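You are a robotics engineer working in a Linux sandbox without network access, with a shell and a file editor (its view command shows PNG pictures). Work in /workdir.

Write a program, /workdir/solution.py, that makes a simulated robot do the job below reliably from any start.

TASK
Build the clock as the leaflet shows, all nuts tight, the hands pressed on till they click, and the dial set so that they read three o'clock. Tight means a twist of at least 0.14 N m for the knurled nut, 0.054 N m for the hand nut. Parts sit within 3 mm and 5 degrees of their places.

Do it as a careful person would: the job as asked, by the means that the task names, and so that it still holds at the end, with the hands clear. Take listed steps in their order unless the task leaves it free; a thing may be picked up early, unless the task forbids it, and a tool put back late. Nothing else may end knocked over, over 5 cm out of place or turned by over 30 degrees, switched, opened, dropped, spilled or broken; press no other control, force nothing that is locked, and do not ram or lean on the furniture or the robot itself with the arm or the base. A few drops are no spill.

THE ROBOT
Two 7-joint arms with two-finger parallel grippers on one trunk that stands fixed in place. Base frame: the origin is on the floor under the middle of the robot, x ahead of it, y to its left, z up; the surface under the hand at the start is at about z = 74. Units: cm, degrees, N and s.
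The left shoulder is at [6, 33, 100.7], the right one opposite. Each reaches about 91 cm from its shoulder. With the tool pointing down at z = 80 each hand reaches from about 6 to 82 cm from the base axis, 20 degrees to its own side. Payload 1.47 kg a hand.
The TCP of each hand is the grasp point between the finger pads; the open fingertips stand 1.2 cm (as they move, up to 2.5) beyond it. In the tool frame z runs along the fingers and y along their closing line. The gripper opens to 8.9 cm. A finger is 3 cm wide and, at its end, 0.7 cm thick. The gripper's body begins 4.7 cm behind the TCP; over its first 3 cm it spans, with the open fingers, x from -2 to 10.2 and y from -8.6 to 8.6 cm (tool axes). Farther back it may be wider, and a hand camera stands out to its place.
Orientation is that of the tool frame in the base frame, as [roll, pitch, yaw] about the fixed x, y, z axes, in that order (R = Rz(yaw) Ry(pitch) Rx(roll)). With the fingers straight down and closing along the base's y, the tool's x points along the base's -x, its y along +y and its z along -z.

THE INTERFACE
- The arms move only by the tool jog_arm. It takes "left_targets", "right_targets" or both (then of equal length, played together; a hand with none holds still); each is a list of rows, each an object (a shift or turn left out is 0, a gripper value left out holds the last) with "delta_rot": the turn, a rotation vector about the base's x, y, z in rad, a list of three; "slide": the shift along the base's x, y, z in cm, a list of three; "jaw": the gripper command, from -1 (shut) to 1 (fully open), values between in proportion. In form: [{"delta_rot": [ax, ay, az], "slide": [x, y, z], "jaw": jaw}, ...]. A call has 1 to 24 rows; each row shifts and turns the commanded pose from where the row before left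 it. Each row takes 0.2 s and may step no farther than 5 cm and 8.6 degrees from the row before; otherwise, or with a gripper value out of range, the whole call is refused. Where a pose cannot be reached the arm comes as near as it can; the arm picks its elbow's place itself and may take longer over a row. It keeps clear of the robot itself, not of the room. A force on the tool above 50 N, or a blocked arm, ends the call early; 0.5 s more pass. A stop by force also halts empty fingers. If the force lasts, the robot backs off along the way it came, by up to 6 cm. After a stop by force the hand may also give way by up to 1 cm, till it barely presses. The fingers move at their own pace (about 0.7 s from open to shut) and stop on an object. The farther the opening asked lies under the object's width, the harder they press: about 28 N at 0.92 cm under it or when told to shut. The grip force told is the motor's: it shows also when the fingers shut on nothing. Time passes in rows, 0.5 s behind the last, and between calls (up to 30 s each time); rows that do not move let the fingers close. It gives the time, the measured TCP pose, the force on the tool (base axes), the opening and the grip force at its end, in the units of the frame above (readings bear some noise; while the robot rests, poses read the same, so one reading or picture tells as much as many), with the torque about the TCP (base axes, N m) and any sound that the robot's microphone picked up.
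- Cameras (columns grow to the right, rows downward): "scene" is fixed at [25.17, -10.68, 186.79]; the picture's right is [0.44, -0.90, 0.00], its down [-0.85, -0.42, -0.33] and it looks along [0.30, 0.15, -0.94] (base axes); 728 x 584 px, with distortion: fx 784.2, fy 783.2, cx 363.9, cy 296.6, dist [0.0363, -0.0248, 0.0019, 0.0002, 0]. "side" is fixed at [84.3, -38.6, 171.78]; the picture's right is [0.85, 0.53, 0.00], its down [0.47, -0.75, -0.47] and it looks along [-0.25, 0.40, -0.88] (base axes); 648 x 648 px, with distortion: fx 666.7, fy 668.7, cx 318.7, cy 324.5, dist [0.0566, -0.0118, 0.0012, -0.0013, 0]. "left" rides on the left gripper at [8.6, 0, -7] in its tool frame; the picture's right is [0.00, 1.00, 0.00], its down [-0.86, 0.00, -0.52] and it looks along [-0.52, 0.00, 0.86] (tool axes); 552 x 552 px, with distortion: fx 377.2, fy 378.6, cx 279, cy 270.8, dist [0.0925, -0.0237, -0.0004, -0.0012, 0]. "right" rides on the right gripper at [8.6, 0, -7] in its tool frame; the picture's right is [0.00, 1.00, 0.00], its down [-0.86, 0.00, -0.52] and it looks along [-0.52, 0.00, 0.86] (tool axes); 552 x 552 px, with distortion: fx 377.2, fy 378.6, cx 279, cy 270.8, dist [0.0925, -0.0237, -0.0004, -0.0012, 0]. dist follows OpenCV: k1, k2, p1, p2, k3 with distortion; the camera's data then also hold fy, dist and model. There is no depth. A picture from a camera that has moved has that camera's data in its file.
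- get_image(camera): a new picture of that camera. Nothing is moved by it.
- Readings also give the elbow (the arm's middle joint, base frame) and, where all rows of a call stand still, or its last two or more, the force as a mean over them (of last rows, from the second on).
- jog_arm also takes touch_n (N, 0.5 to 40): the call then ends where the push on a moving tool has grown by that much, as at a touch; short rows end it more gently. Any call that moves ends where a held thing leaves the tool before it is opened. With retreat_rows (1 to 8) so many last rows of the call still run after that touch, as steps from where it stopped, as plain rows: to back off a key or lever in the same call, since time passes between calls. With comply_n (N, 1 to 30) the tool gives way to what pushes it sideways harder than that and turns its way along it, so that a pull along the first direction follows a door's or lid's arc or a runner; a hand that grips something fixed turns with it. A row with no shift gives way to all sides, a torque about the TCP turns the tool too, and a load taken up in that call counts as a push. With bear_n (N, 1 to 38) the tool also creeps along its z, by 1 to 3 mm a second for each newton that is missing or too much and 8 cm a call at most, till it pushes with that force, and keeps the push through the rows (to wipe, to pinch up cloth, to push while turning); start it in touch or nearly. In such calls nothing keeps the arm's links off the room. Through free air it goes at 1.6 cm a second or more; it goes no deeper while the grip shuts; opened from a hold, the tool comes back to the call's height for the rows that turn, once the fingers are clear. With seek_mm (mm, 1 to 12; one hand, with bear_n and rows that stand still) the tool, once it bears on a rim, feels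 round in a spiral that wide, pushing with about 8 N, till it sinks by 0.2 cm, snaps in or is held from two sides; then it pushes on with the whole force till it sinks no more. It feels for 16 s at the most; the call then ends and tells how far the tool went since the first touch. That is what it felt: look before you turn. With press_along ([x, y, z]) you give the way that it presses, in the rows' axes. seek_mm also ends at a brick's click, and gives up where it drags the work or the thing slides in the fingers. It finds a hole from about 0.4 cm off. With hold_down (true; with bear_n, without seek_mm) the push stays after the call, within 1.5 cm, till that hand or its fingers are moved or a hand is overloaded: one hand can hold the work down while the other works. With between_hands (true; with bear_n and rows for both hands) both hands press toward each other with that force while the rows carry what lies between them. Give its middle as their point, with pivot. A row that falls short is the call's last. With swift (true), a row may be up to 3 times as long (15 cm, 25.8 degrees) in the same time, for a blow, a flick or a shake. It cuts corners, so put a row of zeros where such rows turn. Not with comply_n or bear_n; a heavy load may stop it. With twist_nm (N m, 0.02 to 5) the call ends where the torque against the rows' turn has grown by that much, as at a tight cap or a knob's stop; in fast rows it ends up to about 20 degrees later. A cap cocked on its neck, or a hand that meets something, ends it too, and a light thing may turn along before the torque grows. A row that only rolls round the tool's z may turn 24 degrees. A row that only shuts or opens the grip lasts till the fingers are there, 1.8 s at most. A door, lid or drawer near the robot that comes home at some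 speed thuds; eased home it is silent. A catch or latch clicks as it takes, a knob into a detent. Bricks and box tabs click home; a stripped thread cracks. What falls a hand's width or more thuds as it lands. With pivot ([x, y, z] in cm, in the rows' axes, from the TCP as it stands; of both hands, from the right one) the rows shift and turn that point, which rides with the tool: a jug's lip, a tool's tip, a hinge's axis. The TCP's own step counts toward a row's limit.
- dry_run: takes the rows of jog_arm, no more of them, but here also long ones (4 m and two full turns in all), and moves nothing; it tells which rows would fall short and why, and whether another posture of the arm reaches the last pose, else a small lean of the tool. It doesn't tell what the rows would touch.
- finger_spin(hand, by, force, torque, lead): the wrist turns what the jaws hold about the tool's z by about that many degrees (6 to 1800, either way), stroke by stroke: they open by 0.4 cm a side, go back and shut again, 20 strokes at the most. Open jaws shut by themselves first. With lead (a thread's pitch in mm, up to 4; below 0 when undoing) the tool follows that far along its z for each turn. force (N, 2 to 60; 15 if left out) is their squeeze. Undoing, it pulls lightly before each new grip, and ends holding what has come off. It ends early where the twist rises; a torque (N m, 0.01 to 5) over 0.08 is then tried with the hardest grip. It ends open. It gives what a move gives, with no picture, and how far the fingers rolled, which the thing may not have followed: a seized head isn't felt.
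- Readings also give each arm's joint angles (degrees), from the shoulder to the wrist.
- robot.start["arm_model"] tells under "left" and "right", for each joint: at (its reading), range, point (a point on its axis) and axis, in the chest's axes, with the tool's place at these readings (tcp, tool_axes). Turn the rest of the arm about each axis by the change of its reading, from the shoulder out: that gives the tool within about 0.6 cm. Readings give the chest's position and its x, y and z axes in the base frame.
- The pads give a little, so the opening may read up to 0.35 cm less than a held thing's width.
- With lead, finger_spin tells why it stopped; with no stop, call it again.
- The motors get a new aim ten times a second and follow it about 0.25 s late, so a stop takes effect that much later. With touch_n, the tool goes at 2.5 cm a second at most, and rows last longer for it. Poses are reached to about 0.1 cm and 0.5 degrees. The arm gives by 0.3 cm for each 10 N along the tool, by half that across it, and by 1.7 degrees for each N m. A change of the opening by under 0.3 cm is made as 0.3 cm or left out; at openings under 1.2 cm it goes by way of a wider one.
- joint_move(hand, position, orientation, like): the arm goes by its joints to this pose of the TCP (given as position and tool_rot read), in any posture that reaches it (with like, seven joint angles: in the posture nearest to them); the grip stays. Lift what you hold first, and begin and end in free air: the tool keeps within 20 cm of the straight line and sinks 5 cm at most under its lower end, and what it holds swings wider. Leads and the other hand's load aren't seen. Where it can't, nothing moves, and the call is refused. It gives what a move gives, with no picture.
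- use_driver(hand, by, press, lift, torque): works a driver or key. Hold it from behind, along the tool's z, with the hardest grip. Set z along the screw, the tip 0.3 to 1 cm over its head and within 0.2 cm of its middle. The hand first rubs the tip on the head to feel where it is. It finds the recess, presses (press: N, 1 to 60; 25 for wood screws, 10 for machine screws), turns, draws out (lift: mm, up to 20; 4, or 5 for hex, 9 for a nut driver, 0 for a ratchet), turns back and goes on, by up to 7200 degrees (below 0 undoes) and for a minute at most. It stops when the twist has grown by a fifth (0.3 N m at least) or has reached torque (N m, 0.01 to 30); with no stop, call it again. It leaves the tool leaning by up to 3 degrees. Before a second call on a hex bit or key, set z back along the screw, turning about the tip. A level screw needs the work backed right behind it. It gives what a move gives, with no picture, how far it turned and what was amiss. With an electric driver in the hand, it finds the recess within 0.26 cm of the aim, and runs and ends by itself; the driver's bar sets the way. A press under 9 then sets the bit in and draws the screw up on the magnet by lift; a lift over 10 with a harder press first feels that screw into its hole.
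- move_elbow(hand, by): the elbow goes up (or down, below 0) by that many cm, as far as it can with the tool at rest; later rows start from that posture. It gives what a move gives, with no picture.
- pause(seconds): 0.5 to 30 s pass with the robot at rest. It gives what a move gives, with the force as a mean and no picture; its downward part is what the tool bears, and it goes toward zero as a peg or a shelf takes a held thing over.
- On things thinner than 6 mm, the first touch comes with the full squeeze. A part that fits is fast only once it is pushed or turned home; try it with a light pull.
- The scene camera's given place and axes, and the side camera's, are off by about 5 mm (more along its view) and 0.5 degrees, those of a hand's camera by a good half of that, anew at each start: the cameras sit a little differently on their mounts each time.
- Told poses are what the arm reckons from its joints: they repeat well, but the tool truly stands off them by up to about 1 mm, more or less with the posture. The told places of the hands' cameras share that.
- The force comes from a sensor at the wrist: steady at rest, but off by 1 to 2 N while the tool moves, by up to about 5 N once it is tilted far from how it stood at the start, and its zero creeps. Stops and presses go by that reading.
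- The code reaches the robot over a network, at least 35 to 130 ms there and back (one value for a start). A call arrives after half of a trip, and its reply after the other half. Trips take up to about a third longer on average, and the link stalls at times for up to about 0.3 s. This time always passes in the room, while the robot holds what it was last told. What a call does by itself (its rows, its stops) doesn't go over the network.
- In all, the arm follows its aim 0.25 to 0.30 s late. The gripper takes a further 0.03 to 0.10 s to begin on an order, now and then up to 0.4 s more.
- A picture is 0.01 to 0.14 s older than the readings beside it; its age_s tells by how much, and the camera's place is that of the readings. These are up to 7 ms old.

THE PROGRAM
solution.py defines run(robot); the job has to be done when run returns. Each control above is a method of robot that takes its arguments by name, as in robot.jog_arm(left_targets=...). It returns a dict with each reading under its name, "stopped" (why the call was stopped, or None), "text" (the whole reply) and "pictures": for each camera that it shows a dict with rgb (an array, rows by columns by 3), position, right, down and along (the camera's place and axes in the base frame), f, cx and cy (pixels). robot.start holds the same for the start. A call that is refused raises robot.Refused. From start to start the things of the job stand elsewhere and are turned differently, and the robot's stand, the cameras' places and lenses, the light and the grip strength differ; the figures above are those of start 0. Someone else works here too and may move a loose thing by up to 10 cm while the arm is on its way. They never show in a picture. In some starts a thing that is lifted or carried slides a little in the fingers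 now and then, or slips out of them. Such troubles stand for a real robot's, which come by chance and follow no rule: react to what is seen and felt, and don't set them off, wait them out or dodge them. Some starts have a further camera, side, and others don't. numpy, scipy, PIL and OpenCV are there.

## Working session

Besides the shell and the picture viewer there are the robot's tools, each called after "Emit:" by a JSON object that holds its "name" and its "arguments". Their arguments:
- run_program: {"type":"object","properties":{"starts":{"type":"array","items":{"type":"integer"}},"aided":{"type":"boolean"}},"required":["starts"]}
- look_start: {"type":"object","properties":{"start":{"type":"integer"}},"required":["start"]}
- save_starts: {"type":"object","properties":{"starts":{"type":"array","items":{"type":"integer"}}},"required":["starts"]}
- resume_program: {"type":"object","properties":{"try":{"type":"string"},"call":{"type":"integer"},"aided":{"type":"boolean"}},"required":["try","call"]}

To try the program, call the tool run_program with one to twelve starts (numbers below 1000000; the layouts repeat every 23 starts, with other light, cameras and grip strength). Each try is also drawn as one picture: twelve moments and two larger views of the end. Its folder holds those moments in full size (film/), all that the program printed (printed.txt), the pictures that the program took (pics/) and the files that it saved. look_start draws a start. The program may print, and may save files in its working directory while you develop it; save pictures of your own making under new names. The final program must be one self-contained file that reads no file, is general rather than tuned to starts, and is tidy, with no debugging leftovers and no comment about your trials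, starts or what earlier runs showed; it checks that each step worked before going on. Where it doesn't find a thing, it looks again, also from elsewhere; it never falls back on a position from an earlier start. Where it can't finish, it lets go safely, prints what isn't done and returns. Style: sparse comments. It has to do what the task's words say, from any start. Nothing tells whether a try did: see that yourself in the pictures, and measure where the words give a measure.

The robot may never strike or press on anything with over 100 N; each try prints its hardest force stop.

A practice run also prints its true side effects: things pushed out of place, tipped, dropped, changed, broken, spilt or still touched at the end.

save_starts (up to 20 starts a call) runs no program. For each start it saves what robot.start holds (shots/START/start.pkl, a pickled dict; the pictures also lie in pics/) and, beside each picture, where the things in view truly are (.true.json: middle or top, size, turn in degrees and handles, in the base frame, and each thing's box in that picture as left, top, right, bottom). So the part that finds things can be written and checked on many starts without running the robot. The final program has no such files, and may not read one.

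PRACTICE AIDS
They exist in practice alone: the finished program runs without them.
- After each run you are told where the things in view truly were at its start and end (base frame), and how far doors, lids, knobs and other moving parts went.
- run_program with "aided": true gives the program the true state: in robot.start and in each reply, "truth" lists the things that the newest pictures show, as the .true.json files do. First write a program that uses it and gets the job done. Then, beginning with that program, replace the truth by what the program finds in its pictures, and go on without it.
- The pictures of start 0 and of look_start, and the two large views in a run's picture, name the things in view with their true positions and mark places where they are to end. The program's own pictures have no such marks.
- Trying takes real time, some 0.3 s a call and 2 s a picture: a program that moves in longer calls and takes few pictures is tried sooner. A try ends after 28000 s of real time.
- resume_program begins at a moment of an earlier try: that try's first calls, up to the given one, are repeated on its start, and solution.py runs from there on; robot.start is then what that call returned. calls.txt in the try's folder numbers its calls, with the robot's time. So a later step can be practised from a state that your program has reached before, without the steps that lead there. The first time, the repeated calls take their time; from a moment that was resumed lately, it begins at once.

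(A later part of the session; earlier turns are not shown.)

```bash
cd /workdir; ls dev dev/src; wc -l dev/src/*.py; cat dev/build.sh
```

```text
dev:
__pycache__
build.sh
c1.py
c2.py
c3.py
cal.pkl
cal0.pkl
cal1.pkl
cal20r.pkl
cam.py
clock.py
col.pkl
collect.py
data.py
eng0.py
kin.py
leaf.py
lib0.py
lv.py
m1.py
m2.py
m3.py
m4.py
o1.txt
o2.txt
sheet.py
src
stock
t1.py
t2.py
t3.py
t4.py
t5.py
truth.py
vt.py
x1.py
x2.py

dev/src:
a_base.py
b_shapes.py
c_vision.py
d_find.py
e_arm.py
f_plan.py
g_job.py
   80 dev/src/a_base.py
  292 dev/src/b_shapes.py
  223 dev/src/c_vision.py
  273 dev/src/d_find.py
  163 dev/src/e_arm.py
   82 dev/src/f_plan.py
  443 dev/src/g_job.py
 1556 total
#!/bin/bash
# build.sh [dev]: concatenates src/*.py into dev/clock.py and solution.py
cd /workdir/dev; cat src/*.py > clock.py
if [ "$1" = dev ]; then cat clock.py hook.py > ../solution.py; elif [ "$1" = final ]; then cp clock.py ../solution.py; fi
```

```bash
cd /workdir/dev/src; cat a_base.py b_shapes.py c_vision.py
```

```text
"""Builds the clock kit: finds each part with the hand cameras, fits it, and checks it.

Units are cm, degrees and N. Poses are 4x4 matrices; a part's origin is the middle of its foot.
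"""
from copy import copy
from dataclasses import dataclass
from functools import cached_property

import cv2
import numpy as np
from scipy.optimize import linear_sum_assignment
from scipy.spatial import ConvexHull, cKDTree
from scipy.spatial.transform import Rotation

TABLE = 74.0
X, Y, Z = np.eye(3)


# ---------------------------------------------------------------- poses

def frame(position=(0, 0, 0), rotation=None):
    pose = np.eye(4)
    pose[:3, 3] = position
    if rotation is not None:
        pose[:3, :3] = rotation
    return pose


def shift(x=0.0, y=0.0, z=0.0):
    return frame((x, y, z))


def turn(axis, degrees):
    x, y, z = axis
    cross = np.array([[0, -z, y], [z, 0, -x], [-y, x, 0]])
    angle = np.radians(degrees)
    return frame(rotation=np.eye(3) + np.sin(angle) * cross + (1 - np.cos(angle)) * cross @ cross)


def inverse(pose):
    return frame(-pose[:3, 3] @ pose[:3, :3], pose[:3, :3].T)


def apply(pose, points):
    return np.asarray(points, float) @ pose[:3, :3].T + pose[:3, 3]


def heading(pose):
    return np.degrees(np.arctan2(pose[1, 0] - pose[0, 1], pose[0, 0] + pose[1, 1]))


def tilt(pose):
    return np.degrees(np.arccos(np.clip(pose[2, 2], -1, 1)))


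def wrap(degrees, period=360):
    return (degrees + period / 2) % period - period / 2


def apart(a, b):
    return float(np.linalg.norm(a[:3, 3] - b[:3, 3]))


def rotation_between(a, b):
    return Rotation.from_matrix(b[:3, :3] @ a[:3, :3].T).as_rotvec()


def aimed(yaw, pitch=0.0):
    """The tool pointing down with its camera toward yaw; pitch lifts the camera's side."""
    return turn(Z, yaw) @ turn(Y, -pitch) @ turn(X, 180)


def grid(xs, ys):
    return np.stack(np.meshgrid(xs, ys, indexing="ij"), -1).reshape(-1, 2)


def span(low, high, step):
    return np.linspace(low, high, max(2, int(np.ceil((high - low) / step)) + 1))


# ---------------------------------------------------------------- shapes

GREEN, STEEL, WOOD, BRASS, MAHOGANY, COPPER, BLUE, DARK = range(8)


class Shape:
    """Edge samples by which a thing is recognised, and surface points that the hand must miss.

    An edge shows when just one of its two faces is turned to the camera. It is judged by the
    change of material across it and, with the share given as shading, by its direction.
    """

    def __init__(self, colour, middle, radius, period=0, grain=0.2):
        self.colour, self.middle, self.radius = colour, np.array(middle, float), radius
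        self.period, self.grain, self.reversible = period, grain, False
        self.edges = np.zeros((0, 15), np.float32)
        self.cloud = np.zeros((0, 3))

    @cached_property
    def hull(self):
        return self.cloud[ConvexHull(self.cloud).vertices]

    @cached_property
    def few_edges(self):
        """For a rough search: every other sample, but all those of round walls."""
        wall = self.edges[:, 5] != 0
        rest = self.edges[~wall][::2].copy()
        rest[:, 13] *= 2
        return np.vstack([self.edges[wall], rest])

    def edge(self, points, tangent, face, other, colour, weight, shading=0.5):
        columns = [np.broadcast_to(c, points.shape) for c in (points, tangent, face, other)]
        extra = np.tile([colour, weight / len(points), shading], (len(points), 1))
        self.edges = np.vstack([self.edges, np.hstack(columns + [extra])]).astype(np.float32)

    def border(self, points, tangent, face, colour, weight, shading=0.5, sideways=False):
        """The edge of a flat face; with sideways, also as it shows when the face is seen edge on."""
        self.edge(points, tangent, Z * face, 0, colour, weight, shading)
        if sideways:
            side = np.cross(tangent, Z * face)
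            self.edge(points, tangent, Z * face, 0.55 * side + 0.83 * Z * face, colour, weight, shading)

    def rim(self, radius, z, colour, weight=1.0, at=(0, 0), face=1, inner=False, count=20, **manner):
        out = spokes(count)
        tangent = np.cross(Z, out) * face * (-1 if inner else 1)
        self.border(out * radius + [*at, z], tangent, face, colour, weight, **manner)

    def outline(self, corners, z, colour, weight=1.0, step=0.5, face=1, closed=True, **manner):
        corners = np.c_[np.array(corners, float), np.full(len(corners), z)]
        sides = list(zip(corners, np.roll(corners, -1, 0)))[:None if closed else -1]
        total = sum(np.linalg.norm(b - a) for a, b in sides)
        for a, b in sides:
            length = np.linalg.norm(b - a)
            count = max(1, round(length / step))
            along = (np.arange(count)[:, None] + 0.5) / count
            self.border(a + along * (b - a), (b - a) / length * face, face, colour, weight * length / total, **manner)

    def wall(self, radius, heights, colour, weight=1.0, at=(0, 0), count=14):
        for z in heights:
            self.edge(spokes(count) * radius + [*at, z], -Z, spokes(count, 0.5), spokes(count, -0.5),
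                      colour, weight * count / 2 / len(heights))

    def dome(self, profile, colour, weight=1.0, count=24):
        out = spokes(count)
        normals = [out * (z1 - z0) + Z * (r0 - r1) for (r0, z0), (r1, z1) in zip(profile, profile[1:])]
        for (radius, z), above, below in zip(profile, normals, [np.tile(-Z, (count, 1))] + normals):
            self.edge(out * radius + Z * z, np.cross(Z, out), above, below, colour, weight, 0.7)

    def tube(self, radius, bottom, top, at=(0, 0), inner=0.0):
        rings = [(radius, z) for z in span(bottom, top, 0.4)]
        rings += [(r, top) for r in np.arange(inner, radius - 0.2, 0.45)]
        self.cloud = np.vstack([self.cloud] + [spokes(int(r * 18) + 1) * r + [*at, z] for r, z in rings])

    def slab(self, xs, ys, top, step=0.4, pose=np.eye(4)):
        points = grid(span(*xs, step), span(*ys, step))
        self.cloud = np.vstack([self.cloud, apply(pose, np.c_[points, np.full(len(points), top)])])


def spokes(count, phase=0.0):
    angle = (np.arange(count) + phase) * 2 * np.pi / count
    return np.c_[np.cos(angle), np.sin(angle), np.zeros(count)]


def rectangle(x, y):
    return [(-x, -y), (x, -y), (x, y), (-x, y)]


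def mirrored(side):
    return [(x, -y) for x, y in side] + [(x, y) for x, y in side[::-1] if y]


def add_hub(shape, above, below, pinion=0.615):
    shape.rim(0.615, 4.2, STEEL, 0.8, count=12, sideways=True)
    shape.rim(0.27, 4.2, DARK, 0.8, count=8)
    shape.wall(0.615, span(above + 0.3, 3.9, 0.7), STEEL, 0.8 if below else 0.3)
    shape.rim(pinion, 0.03, STEEL, 0.6, face=-1, count=12, sideways=True)
    shape.rim(0.27, 0, DARK, 0.5, face=-1, count=8)
    if below:
        shape.wall(pinion, span(0.3, below - 0.6, 0.7), STEEL, 0.45 * (below - 0.6))
    shape.tube(0.615, 0, 4.2)
    shape.tube(pinion, 0, below, inner=pinion)


def wheel(colour, top, inner, outer):
    shape = Shape(colour, (0, 0, top), outer + 0.08)
    add_hub(shape, top, top - 0.3, pinion=0.82)
    for z, face in ((top, 1), (top - 0.3, -1)):
        shape.rim(outer, z, colour, 1.2, face=face, count=24, shading=0.2, sideways=True)
        shape.rim(inner, z, colour, 0.8, face=face, inner=True)
    shape.tube(outer + 0.08, top - 0.3, top)
    return shape


def barrel():
    shape = Shape(BRASS, (0, 0, 1.4), 2.85)
    add_hub(shape, 1.4, 0)
    shape.rim(2.17, 1.4, BRASS, 1.0, count=24, shading=1)
    shape.rim(2.79, 0.58, BRASS, 2.0, count=28, shading=0.2, sideways=True)
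    shape.rim(2.79, 0.28, BRASS, 2.0, face=-1, count=28, shading=0.2, sideways=True)
    shape.tube(2.85, 0.28, 0.6, inner=2.3)
    shape.tube(2.15, 0.6, 1.4)
    return shape


def anchor():
    shape = Shape(BLUE, (0, -0.2, 2.4), 2.6, period=360)
    add_hub(shape, 2.95, 2.65)
    for side in (-1, 1):
        arm = turn(Z, -90 + side * 53.6)
        corners = apply(arm, [(x, y, 0) for x, y in mirrored([(0.8, 0.25), (2.32, 0.25), (2.57, 0)])])
        shape.outline(corners[:, :2], 2.95, BLUE, 0.9, 0.35, closed=False, sideways=True)
        shape.outline(corners[:, :2], 2.65, BLUE, 0.9, 0.35, face=-1, closed=False, sideways=True)
        for z in (2.65, 2.95):
            shape.slab((0.6, 2.5), (-0.25, 0.25), z, pose=arm)
    shape.rim(0.79, 2.95, BLUE, 0.4, count=12, sideways=True)
    shape.rim(0.79, 2.65, BLUE, 0.4, face=-1, count=12, sideways=True)
    shape.tube(0.79, 2.65, 2.95, inner=0.79)
    return shape


def knob(colour, radius, height, hole, period=0):
    shape = Shape(colour, (0, 0, height / 2), radius, period)
    for z, face in ((height, 1), (0, -1)):
        shape.rim(radius, z, colour, 1.2, face=face, count=16, sideways=True)
        shape.rim(hole, z, DARK, 0.8, face=face, count=8)
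    shape.wall(radius, (0.3 * height, 0.7 * height), colour, 0.3)
    shape.tube(radius, 0, height)
    shape.reversible = not period
    return shape


def pointer(side, yaw):
    shape = knob(BLUE, 0.72, 1.0, 0.27, period=360)
    corners = apply(turn(Z, yaw), [(x, y, 0) for x, y in mirrored(side)])[:, :2]
    shape.outline(corners, 0.2, BLUE, 2.5, 0.35, closed=False)
    shape.outline(corners, 0, BLUE, 2.5, 0.35, face=-1, closed=False)
    for z in (0, 0.2):
        shape.slab((0.7, side[-1][0]), (-0.2, 0.2), z, pose=turn(Z, yaw))
    shape.radius = side[-1][0]
    return shape


def bell():
    shape = Shape(STEEL, (0, 0, 1.0), 2.35)
    shape.dome([(2.2, 0.3), (2.1, 0.7), (1.8, 1.15), (1.25, 1.55), (0.4, 1.8)], STEEL, 1.5)
    shape.rim(0.33, 1.8, DARK, 1.0, count=12)
    shape.rim(2.3, 0, STEEL, 0.5, face=-1)
    for radius, bottom, top in ((2.35, 0, 0.6), (1.9, 0.6, 1.2), (1.3, 1.2, 1.8)):
        shape.tube(radius, bottom, top, inner=max(0.0, 2 * radius - 2.6))
    return shape


PEGS = [(4.55, 1.2), (-4.55, -1.2)]
PILLARS = [(7.81, -1.5), (-7.81, -1.5)]
BELL_PILLAR = (-8.81, 4.51)
CENTRE_PIN = (0, -1.5)
PINS = {"barrel": (-3.51, -1.5), "centre wheel": CENTRE_PIN, "copper wheel": (2.2, -3.5),
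        "escape wheel": (4.7, -2.41), "anchor": (4.7, 0.51)}


def plate():
    shape = Shape(BRASS, (0, 0, 0.4), 9.6, period=180, grain=0.4)
    shape.outline(rectangle(9.2, 2.69), 0.4, BRASS, 3.0, 0.7)
    shape.rim(0.7, 1.7, BRASS, 0.4, count=12)
    shape.rim(0.32, 1.7, DARK, 0.5, count=8)
    for x, _ in PILLARS:
        shape.rim(0.36, 0.4, BRASS, 0.25, at=(x, 0), inner=True, count=8)
    for peg in PEGS:
        shape.rim(0.44, 1.2, BRASS, 0.15, at=peg, count=8)
        shape.tube(0.44, 0.4, 1.7, at=peg)
    shape.slab((-9.2, 9.2), (-2.7, 2.7), 0.4)
    shape.slab((-9.2, 9.2), (-2.7, 2.7), 0, step=20)
    shape.tube(0.7, 0.4, 1.7)
    return shape


def ring():
    shape = Shape(STEEL, (0, 0, 0.3), 5.85, period=360, grain=0.4)
    shape.rim(5.82, 0.3, STEEL, 1.5, count=48)
    shape.rim(3.58, 0.3, STEEL, 1.0, inner=True, count=32)
    for peg in PEGS:
        shape.rim(0.24, 0.3, DARK, 0.35, at=peg, count=8)
    shape.tube(5.85, 0, 0.3, inner=3.6)
    return shape


def plinth():
    shape = Shape(BRASS, (0, 0, 2.45), 14.2, period=360, grain=0.7)
    shape.outline(rectangle(9.965, 6.069), 2.45, BRASS, 4.0, 0.6)
    shape.slab((-12, 12), (-7.5, 7.5), 2.45, step=0.6)
    shape.slab((-12, 12), (-7.5, 7.5), 0, step=3)
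    for at, shoulder in ((PILLARS[0], 6.8), (PILLARS[1], 6.8), (BELL_PILLAR, 6.1)):
        shape.rim(0.7, shoulder, BRASS, 0.2, at, count=10)
        shape.wall(0.54, (3.8, 4.6, 5.4), BRASS, 0.15, at)
        shape.wall(0.29, (shoulder + 0.7, shoulder + 1.2), STEEL, 0.15, at)
        shape.tube(0.7, 2.5, shoulder, at)
        shape.tube(0.3, shoulder, shoulder + 1.6, at)
    for at in PINS.values():
        shape.tube(0.24, 2.5, 11.5 if at == CENTRE_PIN else 6.6, at)
    return shape


def board():
    shape = Shape(WOOD, (0, 0, 1.0), 13.5, period=180, grain=0.7)
    shape.outline(rectangle(11, 7.8), 1.0, WOOD, 1.0, 0.8)
    shape.slab((-11, 11), (-7.8, 7.8), 1.0, step=0.5)
    shape.slab((-11, 11), (-7.8, 7.8), 0, step=3)
    for peg in grid((-7, 0, 7), (-4, 4)):
        shape.tube(0.2, 1.0, 2.4, peg)
    return shape


SHAPES = {
    "plinth": plinth(), "board": board(), "front plate": plate(), "chapter ring": ring(),
    "barrel": barrel(), "centre wheel": wheel(BRASS, 1.95, 1.75, 2.28),
    "copper wheel": wheel(COPPER, 2.4, 1.46, 1.96), "escape wheel": wheel(STEEL, 2.92, 1.16, 1.66),
    "anchor": anchor(), "bell": bell(),
    "minute hand": pointer([(0.7, 0.23), (4.9, 0.12), (5.4, 0)], 90),
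    "hour hand": pointer([(0.7, 0.18), (2.25, 0.18), (2.66, 0.56), (3.8, 0)], 0),
    "knurled nut": knob(BRASS, 1.09, 1.2, 0.32), "hand nut": knob(STEEL, 0.85, 1.08, 0.27),
}


# ---------------------------------------------------------------- the gripper

OPEN = 8.89


def tip(opening):
    """How far the fingertips stand beyond the TCP."""
    return np.sqrt(5.5 ** 2 - (opening / 2 - 0.9) ** 2) - 3.03


def finger_boxes(opening):
    """Corners (low, high) in the tool frame."""
    end, face = tip(opening), opening / 2
    one = np.array([[(-1.58, face, end - 3.9), (1.58, face + 0.71, end)],
                    [(-0.9, face + 0.7, end - 3.9), (0.9, face + 1.35, end - 0.9)],
                    [(-1.9, face + 0.3, end - 5.2), (1.9, face + 2.4, end - 3.2)],
                    [(-1.9, face + 0.2, -4.7), (1.9, max(5.2, face + 4.1), end - 4.6)]])
    other = one.copy()
    other[:, :, 1] = -one[:, ::-1, 1]
    return np.vstack([one, other])


BODY_BOXES = np.array([[(-2.2, -5.5, -7.7), (2.2, 5.5, -4.7)],
                       [(2.0, -2.3, -10.5), (10.6, 2.3, -4.7)],
                       [(-5.2, -5.5, -14.0), (4.5, 5.5, -7.7)],
                       [(-5.5, -5.5, -27.0), (5.5, 5.5, -14.0)]])


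def corners_of(boxes):
    picks = np.array([[i >> 2, i >> 1 & 1, i & 1] for i in range(8)])
    return boxes[:, picks, np.arange(3)]


def open_fingers():
    """The outline that the open fingers show to the hand's own camera."""
    shape = Shape(DARK, (0, 0, 0), 5.0)
    face = OPEN / 2
    lines = [((1.585, face + 0.704, -0.2), (1.585, face + 0.704, 0.77), 12),
             ((1.435, face + 0.6, 1.12), (1.435, face + 0.3, 1.12), 4),
             ((1.1, face, 1.051), (-1.1, face, 1.051), 14),
             ((-1.451, face, 0.65), (-1.451, face, -2.15), 20)]
    for side in (1, -1):
        for a, b, count in lines:
            points = np.linspace(a, b, count) * [1, side, 1]
            along = (points[-1] - points[0]) / np.linalg.norm(points[-1] - points[0])
            shape.edge(points, along * side, -Z, 0, DARK, count)
    return shape


# ---------------------------------------------------------------- pictures

# Each material's run of (log R/G, log B/G), counted from the colour of the table's green top.
CHROMA = {GREEN: [(-0.1, -0.05), (0.07, 0.07)], STEEL: [(0.17, 0.28), (0.3, 0.06)],
          WOOD: [(0.35, -0.02), (0.45, -0.12)], BRASS: [(0.38, -0.38), (0.5, -0.58), (0.8, -0.9)],
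          MAHOGANY: [(0.4, 0.16), (0.66, -0.06)], COPPER: [(0.6, -0.2), (0.9, -0.38)],
          BLUE: [(-0.02, 0.48), (-0.15, 0.95)]}
CAMERA = frame((8.63, 0, -7.01)) @ turn(Y, -31.13) @ turn(Z, 90)


def colour_table():
    cells = grid(np.arange(256), np.arange(256)) / 80 - 1.6
    runs = [np.vstack([np.linspace(a, b, 12) for a, b in zip(run, run[1:])]) for run in CHROMA.values()]
    gaps = np.stack([np.min([np.sum((cells - c) ** 2, 1) for c in run], 0) for run in runs], -1)
    likeness = np.exp(-(gaps - gaps.min(1, keepdims=True)) / (2 * 0.085 ** 2))
    return (255 * likeness / likeness.sum(1, keepdims=True)).astype(np.uint8).reshape(256, 256, -1)


COLOURS = colour_table()


def table_colour(pictures):
    logs = np.log(np.vstack([p["rgb"][:330:5, ::5].reshape(-1, 3) for p in pictures]) + 8.0)
    chroma = logs[:, ::2] - logs[:, 1:2]
    green = chroma[(chroma[:, 0] < -0.03) & (chroma[:, 1] < 0)]
    return np.median(green, 0) if len(green) else np.zeros(2)


def slopes(image):
    image = cv2.GaussianBlur(image, (0, 0), 0.7)
    return cv2.Sobel(image, cv2.CV_32F, 1, 0) / 8, cv2.Sobel(image, cv2.CV_32F, 0, 1) / 8


def packed(*layers):
    return np.clip(np.dstack(layers) * 127 + 128.5, 1, 255).astype(np.uint8)


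def told_camera(picture):
    left, _, right = np.linalg.svd(np.array([picture[k] for k in ("right", "down", "along")], float).T)
    return frame(picture["position"], left @ right)


class View:
    """An undistorted hand camera picture with its material and edge maps at several scales."""

    def __init__(self, picture, mount, green, opening, side=None):
        self.lens = np.array([[picture["f"], 0, picture["cx"]],
                              [0, picture.get("fy", picture["f"]), picture["cy"]], [0, 0, 1]], float)
        self.size = picture["rgb"].shape[1::-1]
        where = cv2.initUndistortRectifyMap(self.lens, np.array(picture.get("dist", np.zeros(5)), float),
                                            None, self.lens, self.size, cv2.CV_32FC1)
        self.rgb = cv2.remap(np.ascontiguousarray(picture["rgb"]), *where, cv2.INTER_CUBIC,
                             borderMode=cv2.BORDER_REPLICATE)
        self.tool = told_camera(picture) @ inverse(CAMERA)
        self.pose = self.tool @ mount
        self.matrix = self.lens @ inverse(self.pose)[:3]
        self.green, self.side, self.levels = green, side, {}
        self.clear = np.zeros(self.rgb.shape[:2], np.uint8)
        self.clear[3:-3, 3:-3] = 255
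        self.clear[(np.min(where, 0) < 2) | (where[0] > self.size[0] - 3) | (where[1] > self.size[1] - 3)] = 0
        if opening is not None:
            self.clear = self.without(apply(self.tool, corners_of(finger_boxes(opening)))).clear

    def pixels(self, points):
        image = np.asarray(points) @ self.matrix[:, :3].T + self.matrix[:, 3]
        return image[..., :2] / np.maximum(image[..., 2:], 0.5)

    def without(self, clouds):
        """The same picture with the outlines of these clouds left out."""
        hidden = np.zeros_like(self.clear)
        for cloud in clouds:
            cv2.fillConvexPoly(hidden, cv2.convexHull(np.clip(self.pixels(cloud), -3000, 3000).astype(np.int32)), 255)
        part = copy(self)
        part.clear, part.levels = self.clear & ~cv2.dilate(hidden, np.ones((5, 5), np.uint8)), {}
        return part

    def window(self, point, radius):
        """The part of the picture round a point, or None if that is out of sight."""
        outline = self.pixels(point + spokes(12) @ self.pose[:3, :3].T * radius)
        low = np.clip(outline.min(0) - 12, 0, self.size).astype(int)
        high = np.clip(outline.max(0) + 12, 0, self.size).astype(int)
        if (high - low).min() < 32:
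            return None
        part = copy(self)
        part.rgb, part.clear = (image[low[1]:high[1], low[0]:high[0]] for image in (self.rgb, self.clear))
        part.matrix = self.matrix - np.outer([*low, 0], self.matrix[2])
        part.size, part.levels = tuple(high - low), {}
        return part

    def level_for(self, point, grain):
        scale = self.lens[0, 0] / np.linalg.norm(self.pose[:3, 3] - point)
        return int(np.clip(round(np.log2(grain * scale)), 0, 4))

    def materials(self, level):
        logs = np.log(cv2.GaussianBlur(self.rgb.astype(np.float32), (0, 0), 0.6) + 8)
        cell = np.clip((logs[..., ::2] - logs[..., 1:2] - self.green + 1.6) * 80 + 0.5, 0, 255).astype(np.uint8)
        shares = COLOURS[cell[..., 0], cell[..., 1]]
        glare = np.clip((self.rgb[..., 1] - 205.0) * 10, 0, 255).astype(np.uint8)
        for metal in (STEEL, BRASS, COPPER):
            shares[..., metal] = np.maximum(shares[..., metal], glare)
        for _ in range(level):
            shares = cv2.pyrDown(shares)
        return shares

    def maps(self, level):
        """Edge directions with the clear mask, and the stacked slopes of all materials."""
        if level not in self.levels:
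            image, clear = self.rgb.astype(np.float32), self.clear
            for _ in range(level):
                image, clear = cv2.pyrDown(image), cv2.pyrDown(clear)
            dx, dy = slopes(np.sqrt(image + 4))
            xx, yy, xy = (dx * dx).sum(2), (dy * dy).sum(2), (dx * dy).sum(2)
            energy = 0.5 * (xx + yy) + cv2.GaussianBlur(xx + yy, (0, 0), 2.0) + 0.12
            edges = packed((xx - yy) / energy, 2 * xy / energy, (clear > 160) * 1.0)
            shares = self.materials(level)
            layers = [packed(*slopes(shares[..., i] * np.float32(3.2 / 255))) for i in range(DARK)]
            dx, dy = slopes(np.log(image.max(2) + 8) * -4.5)
            length = np.maximum(1, 0.6 + 0.4 * np.hypot(dx, dy) * 1.6)
            self.levels[level] = edges, np.vstack(layers + [packed(dx / length, dy / length)]), shares
        return self.levels[level]

    def indices(self, points, level):
        last = (np.array(self.size) - 1) // 2 ** level
        return np.clip(np.round(self.pixels(points) / 2 ** level), 0, last).astype(int).T

    def shares_at(self, points, level):
        """The materials that show at these points, and whether each point is in sight."""
        edges, _, shares = self.maps(level)
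        u, v = self.indices(points, level)
        return shares[v, u] / 255, edges[v, u, 2] > 128

    def colours_at(self, points):
        u, v = self.indices(points, 0)
        return self.rgb[v, u][self.clear[v, u] > 0]


def agreement(shape, poses, views, grain, rough=False):
    """How well the shape's edges lie on like edges of the pictures: about 0 to 1 for each pose."""
    samples = shape.few_edges if rough else shape.edges
    faces, others = samples[:, 6:9].T, samples[:, 9:12].T
    middles = poses[:, :3, :3] @ shape.middle + poses[:, :3, 3]
    total, weight = np.zeros((2, len(poses)))
    for view in views:
        half = np.array(view.size) / 2
        seen = np.flatnonzero((np.abs(view.pixels(middles) - half) < half + 25 * shape.radius - 20).all(1))
        if not len(seen):
            continue
        level = view.level_for(middles[seen].mean(0), grain)
        edges, atlas, _ = view.maps(level)
        for part in np.array_split(seen, len(seen) * len(samples) // 60000 + 1):
            eye = np.einsum("ni,nij->nj", view.pose[:3, 3] - poses[part, :3, 3], poses[part, :3, :3])
            front = eye.astype(np.float32) @ faces > (faces * samples[:, :3].T).sum(0)
            shows = front ^ (eye.astype(np.float32) @ others > (others * samples[:, :3].T).sum(0))
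            used = shows.any(0)
            if not used.any():
                continue
            rows, front, shows = samples[used].T, front[:, used], shows[:, used]
            camera = (view.matrix @ poses[part]).astype(np.float32)
            image, along = camera[:, :, :3] @ rows[:3] + camera[:, :, 3:], camera[:, :, :3] @ rows[3:6]
            depth = np.maximum(image[:, 2], 0.5)
            u, v = image[:, 0] / depth, image[:, 1] / depth
            du, dv = along[:, 0] - u * along[:, 2], along[:, 1] - v * along[:, 2]
            length = np.hypot(du, dv) + 1e-3
            du, dv, u, v = du / length, dv / length, u / 2 ** level, v / 2 ** level
            edge = cv2.remap(edges, u, v, cv2.INTER_LINEAR, borderValue=(128, 128, 128)) - np.float32(128)
            slope = cv2.remap(atlas, u, v + rows[12] * len(edges), cv2.INTER_LINEAR) - np.float32(128)
            across = edge[..., 0] * (dv * dv - du * du) - edge[..., 1] * 2 * du * dv
            inward = (slope[..., 0] * dv - slope[..., 1] * du) * np.where(front, np.float32(1), np.float32(-1))
            count = shows * (edge[..., 2] > 100) * rows[13] * np.minimum(1, length / view.lens[0, 0])
            total[part] += (count * (inward + rows[14] * (across - inward))).sum(1) / 127
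            weight[part] += count.sum(1)
    return total / (weight + 0.25)


def fit(shape, pose, views, spread, grains, axes=None, top=None, trust=0.003, rounds=8, count=64):
    """Climbs to the best pose nearby by repeated sampling, from coarse to fine.

    spread tells how far the pose may be off along and about the axes (cm, degrees); 0 holds
    that freedom. With top, the shape's lowest point stays at that height.
    """
    axes = frame(apply(pose, shape.middle)) if axes is None else axes
    spread = np.array(spread, float)
    free = np.flatnonzero(spread)

    def poses_for(draws):
        steps = np.zeros((len(draws), 6))
        steps[:, free] = draws * spread[free]
        moves = np.tile(np.eye(4), (len(steps), 1, 1))
        moves[:, :3, :3] = Rotation.from_rotvec(np.radians(steps[:, 3:])).as_matrix()
        moves[:, :3, 3] = steps[:, :3]
        poses = axes @ moves @ (inverse(axes) @ pose)
        if top is not None:
            poses[:, 2, 3] = top - (poses[:, 2, :3] @ shape.hull.T).min(1)
        return poses

    rng = np.random.default_rng(0)
    mean, cover = np.zeros(len(free)), np.eye(len(free))
    unit = np.repeat([1, 57 / max(shape.radius, 1.0)], 3)[free] / spread[free]
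    for grain in grains:
        cover = cover + np.diag(np.minimum(0.5, 0.7 * grain * unit) ** 2)
        for _ in range(rounds):
            draws = mean + rng.standard_normal((count, len(free))) @ np.linalg.cholesky(cover).T
            draws[0] = mean
            scores = agreement(shape, poses_for(draws), views, grain) - trust * (draws ** 2).sum(1)
            best = draws[np.argsort(-scores)[:count // 7]]
            cover = 0.3 * cover + 0.7 * (best - mean).T @ (best - mean) / len(best) + 1e-8 * np.eye(len(free))
            mean = best.mean(0)
    poses = poses_for(mean[None])
    return poses[0], float(agreement(shape, poses, views, grains[-1])[0])


def camera_mount(pictures, green):
    """Where the camera truly sits on its hand, from the outline of the open fingers."""
    blend = dict(pictures[0], rgb=np.mean([p["rgb"] for p in pictures], 0).astype(np.uint8))
    view = View(blend, CAMERA, green, None)
    shape, axes = open_fingers(), view.tool @ CAMERA
    tool = fit(shape, view.tool, [view], (0.3, 0.3, 0.6, 0, 0, 0), (0.5, 0.25, 0.12), axes, rounds=9, count=128)[0]
    axes = tool @ frame(rotation=CAMERA[:3, :3])
    tool, score = fit(shape, tool, [view], (0.1, 0.1, 0.1, 0.3, 0.3, 0.4), (0.06, 0.03), axes,
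                      trust=0.001, rounds=20, count=128)
    return inverse(tool) @ view.pose, score
```

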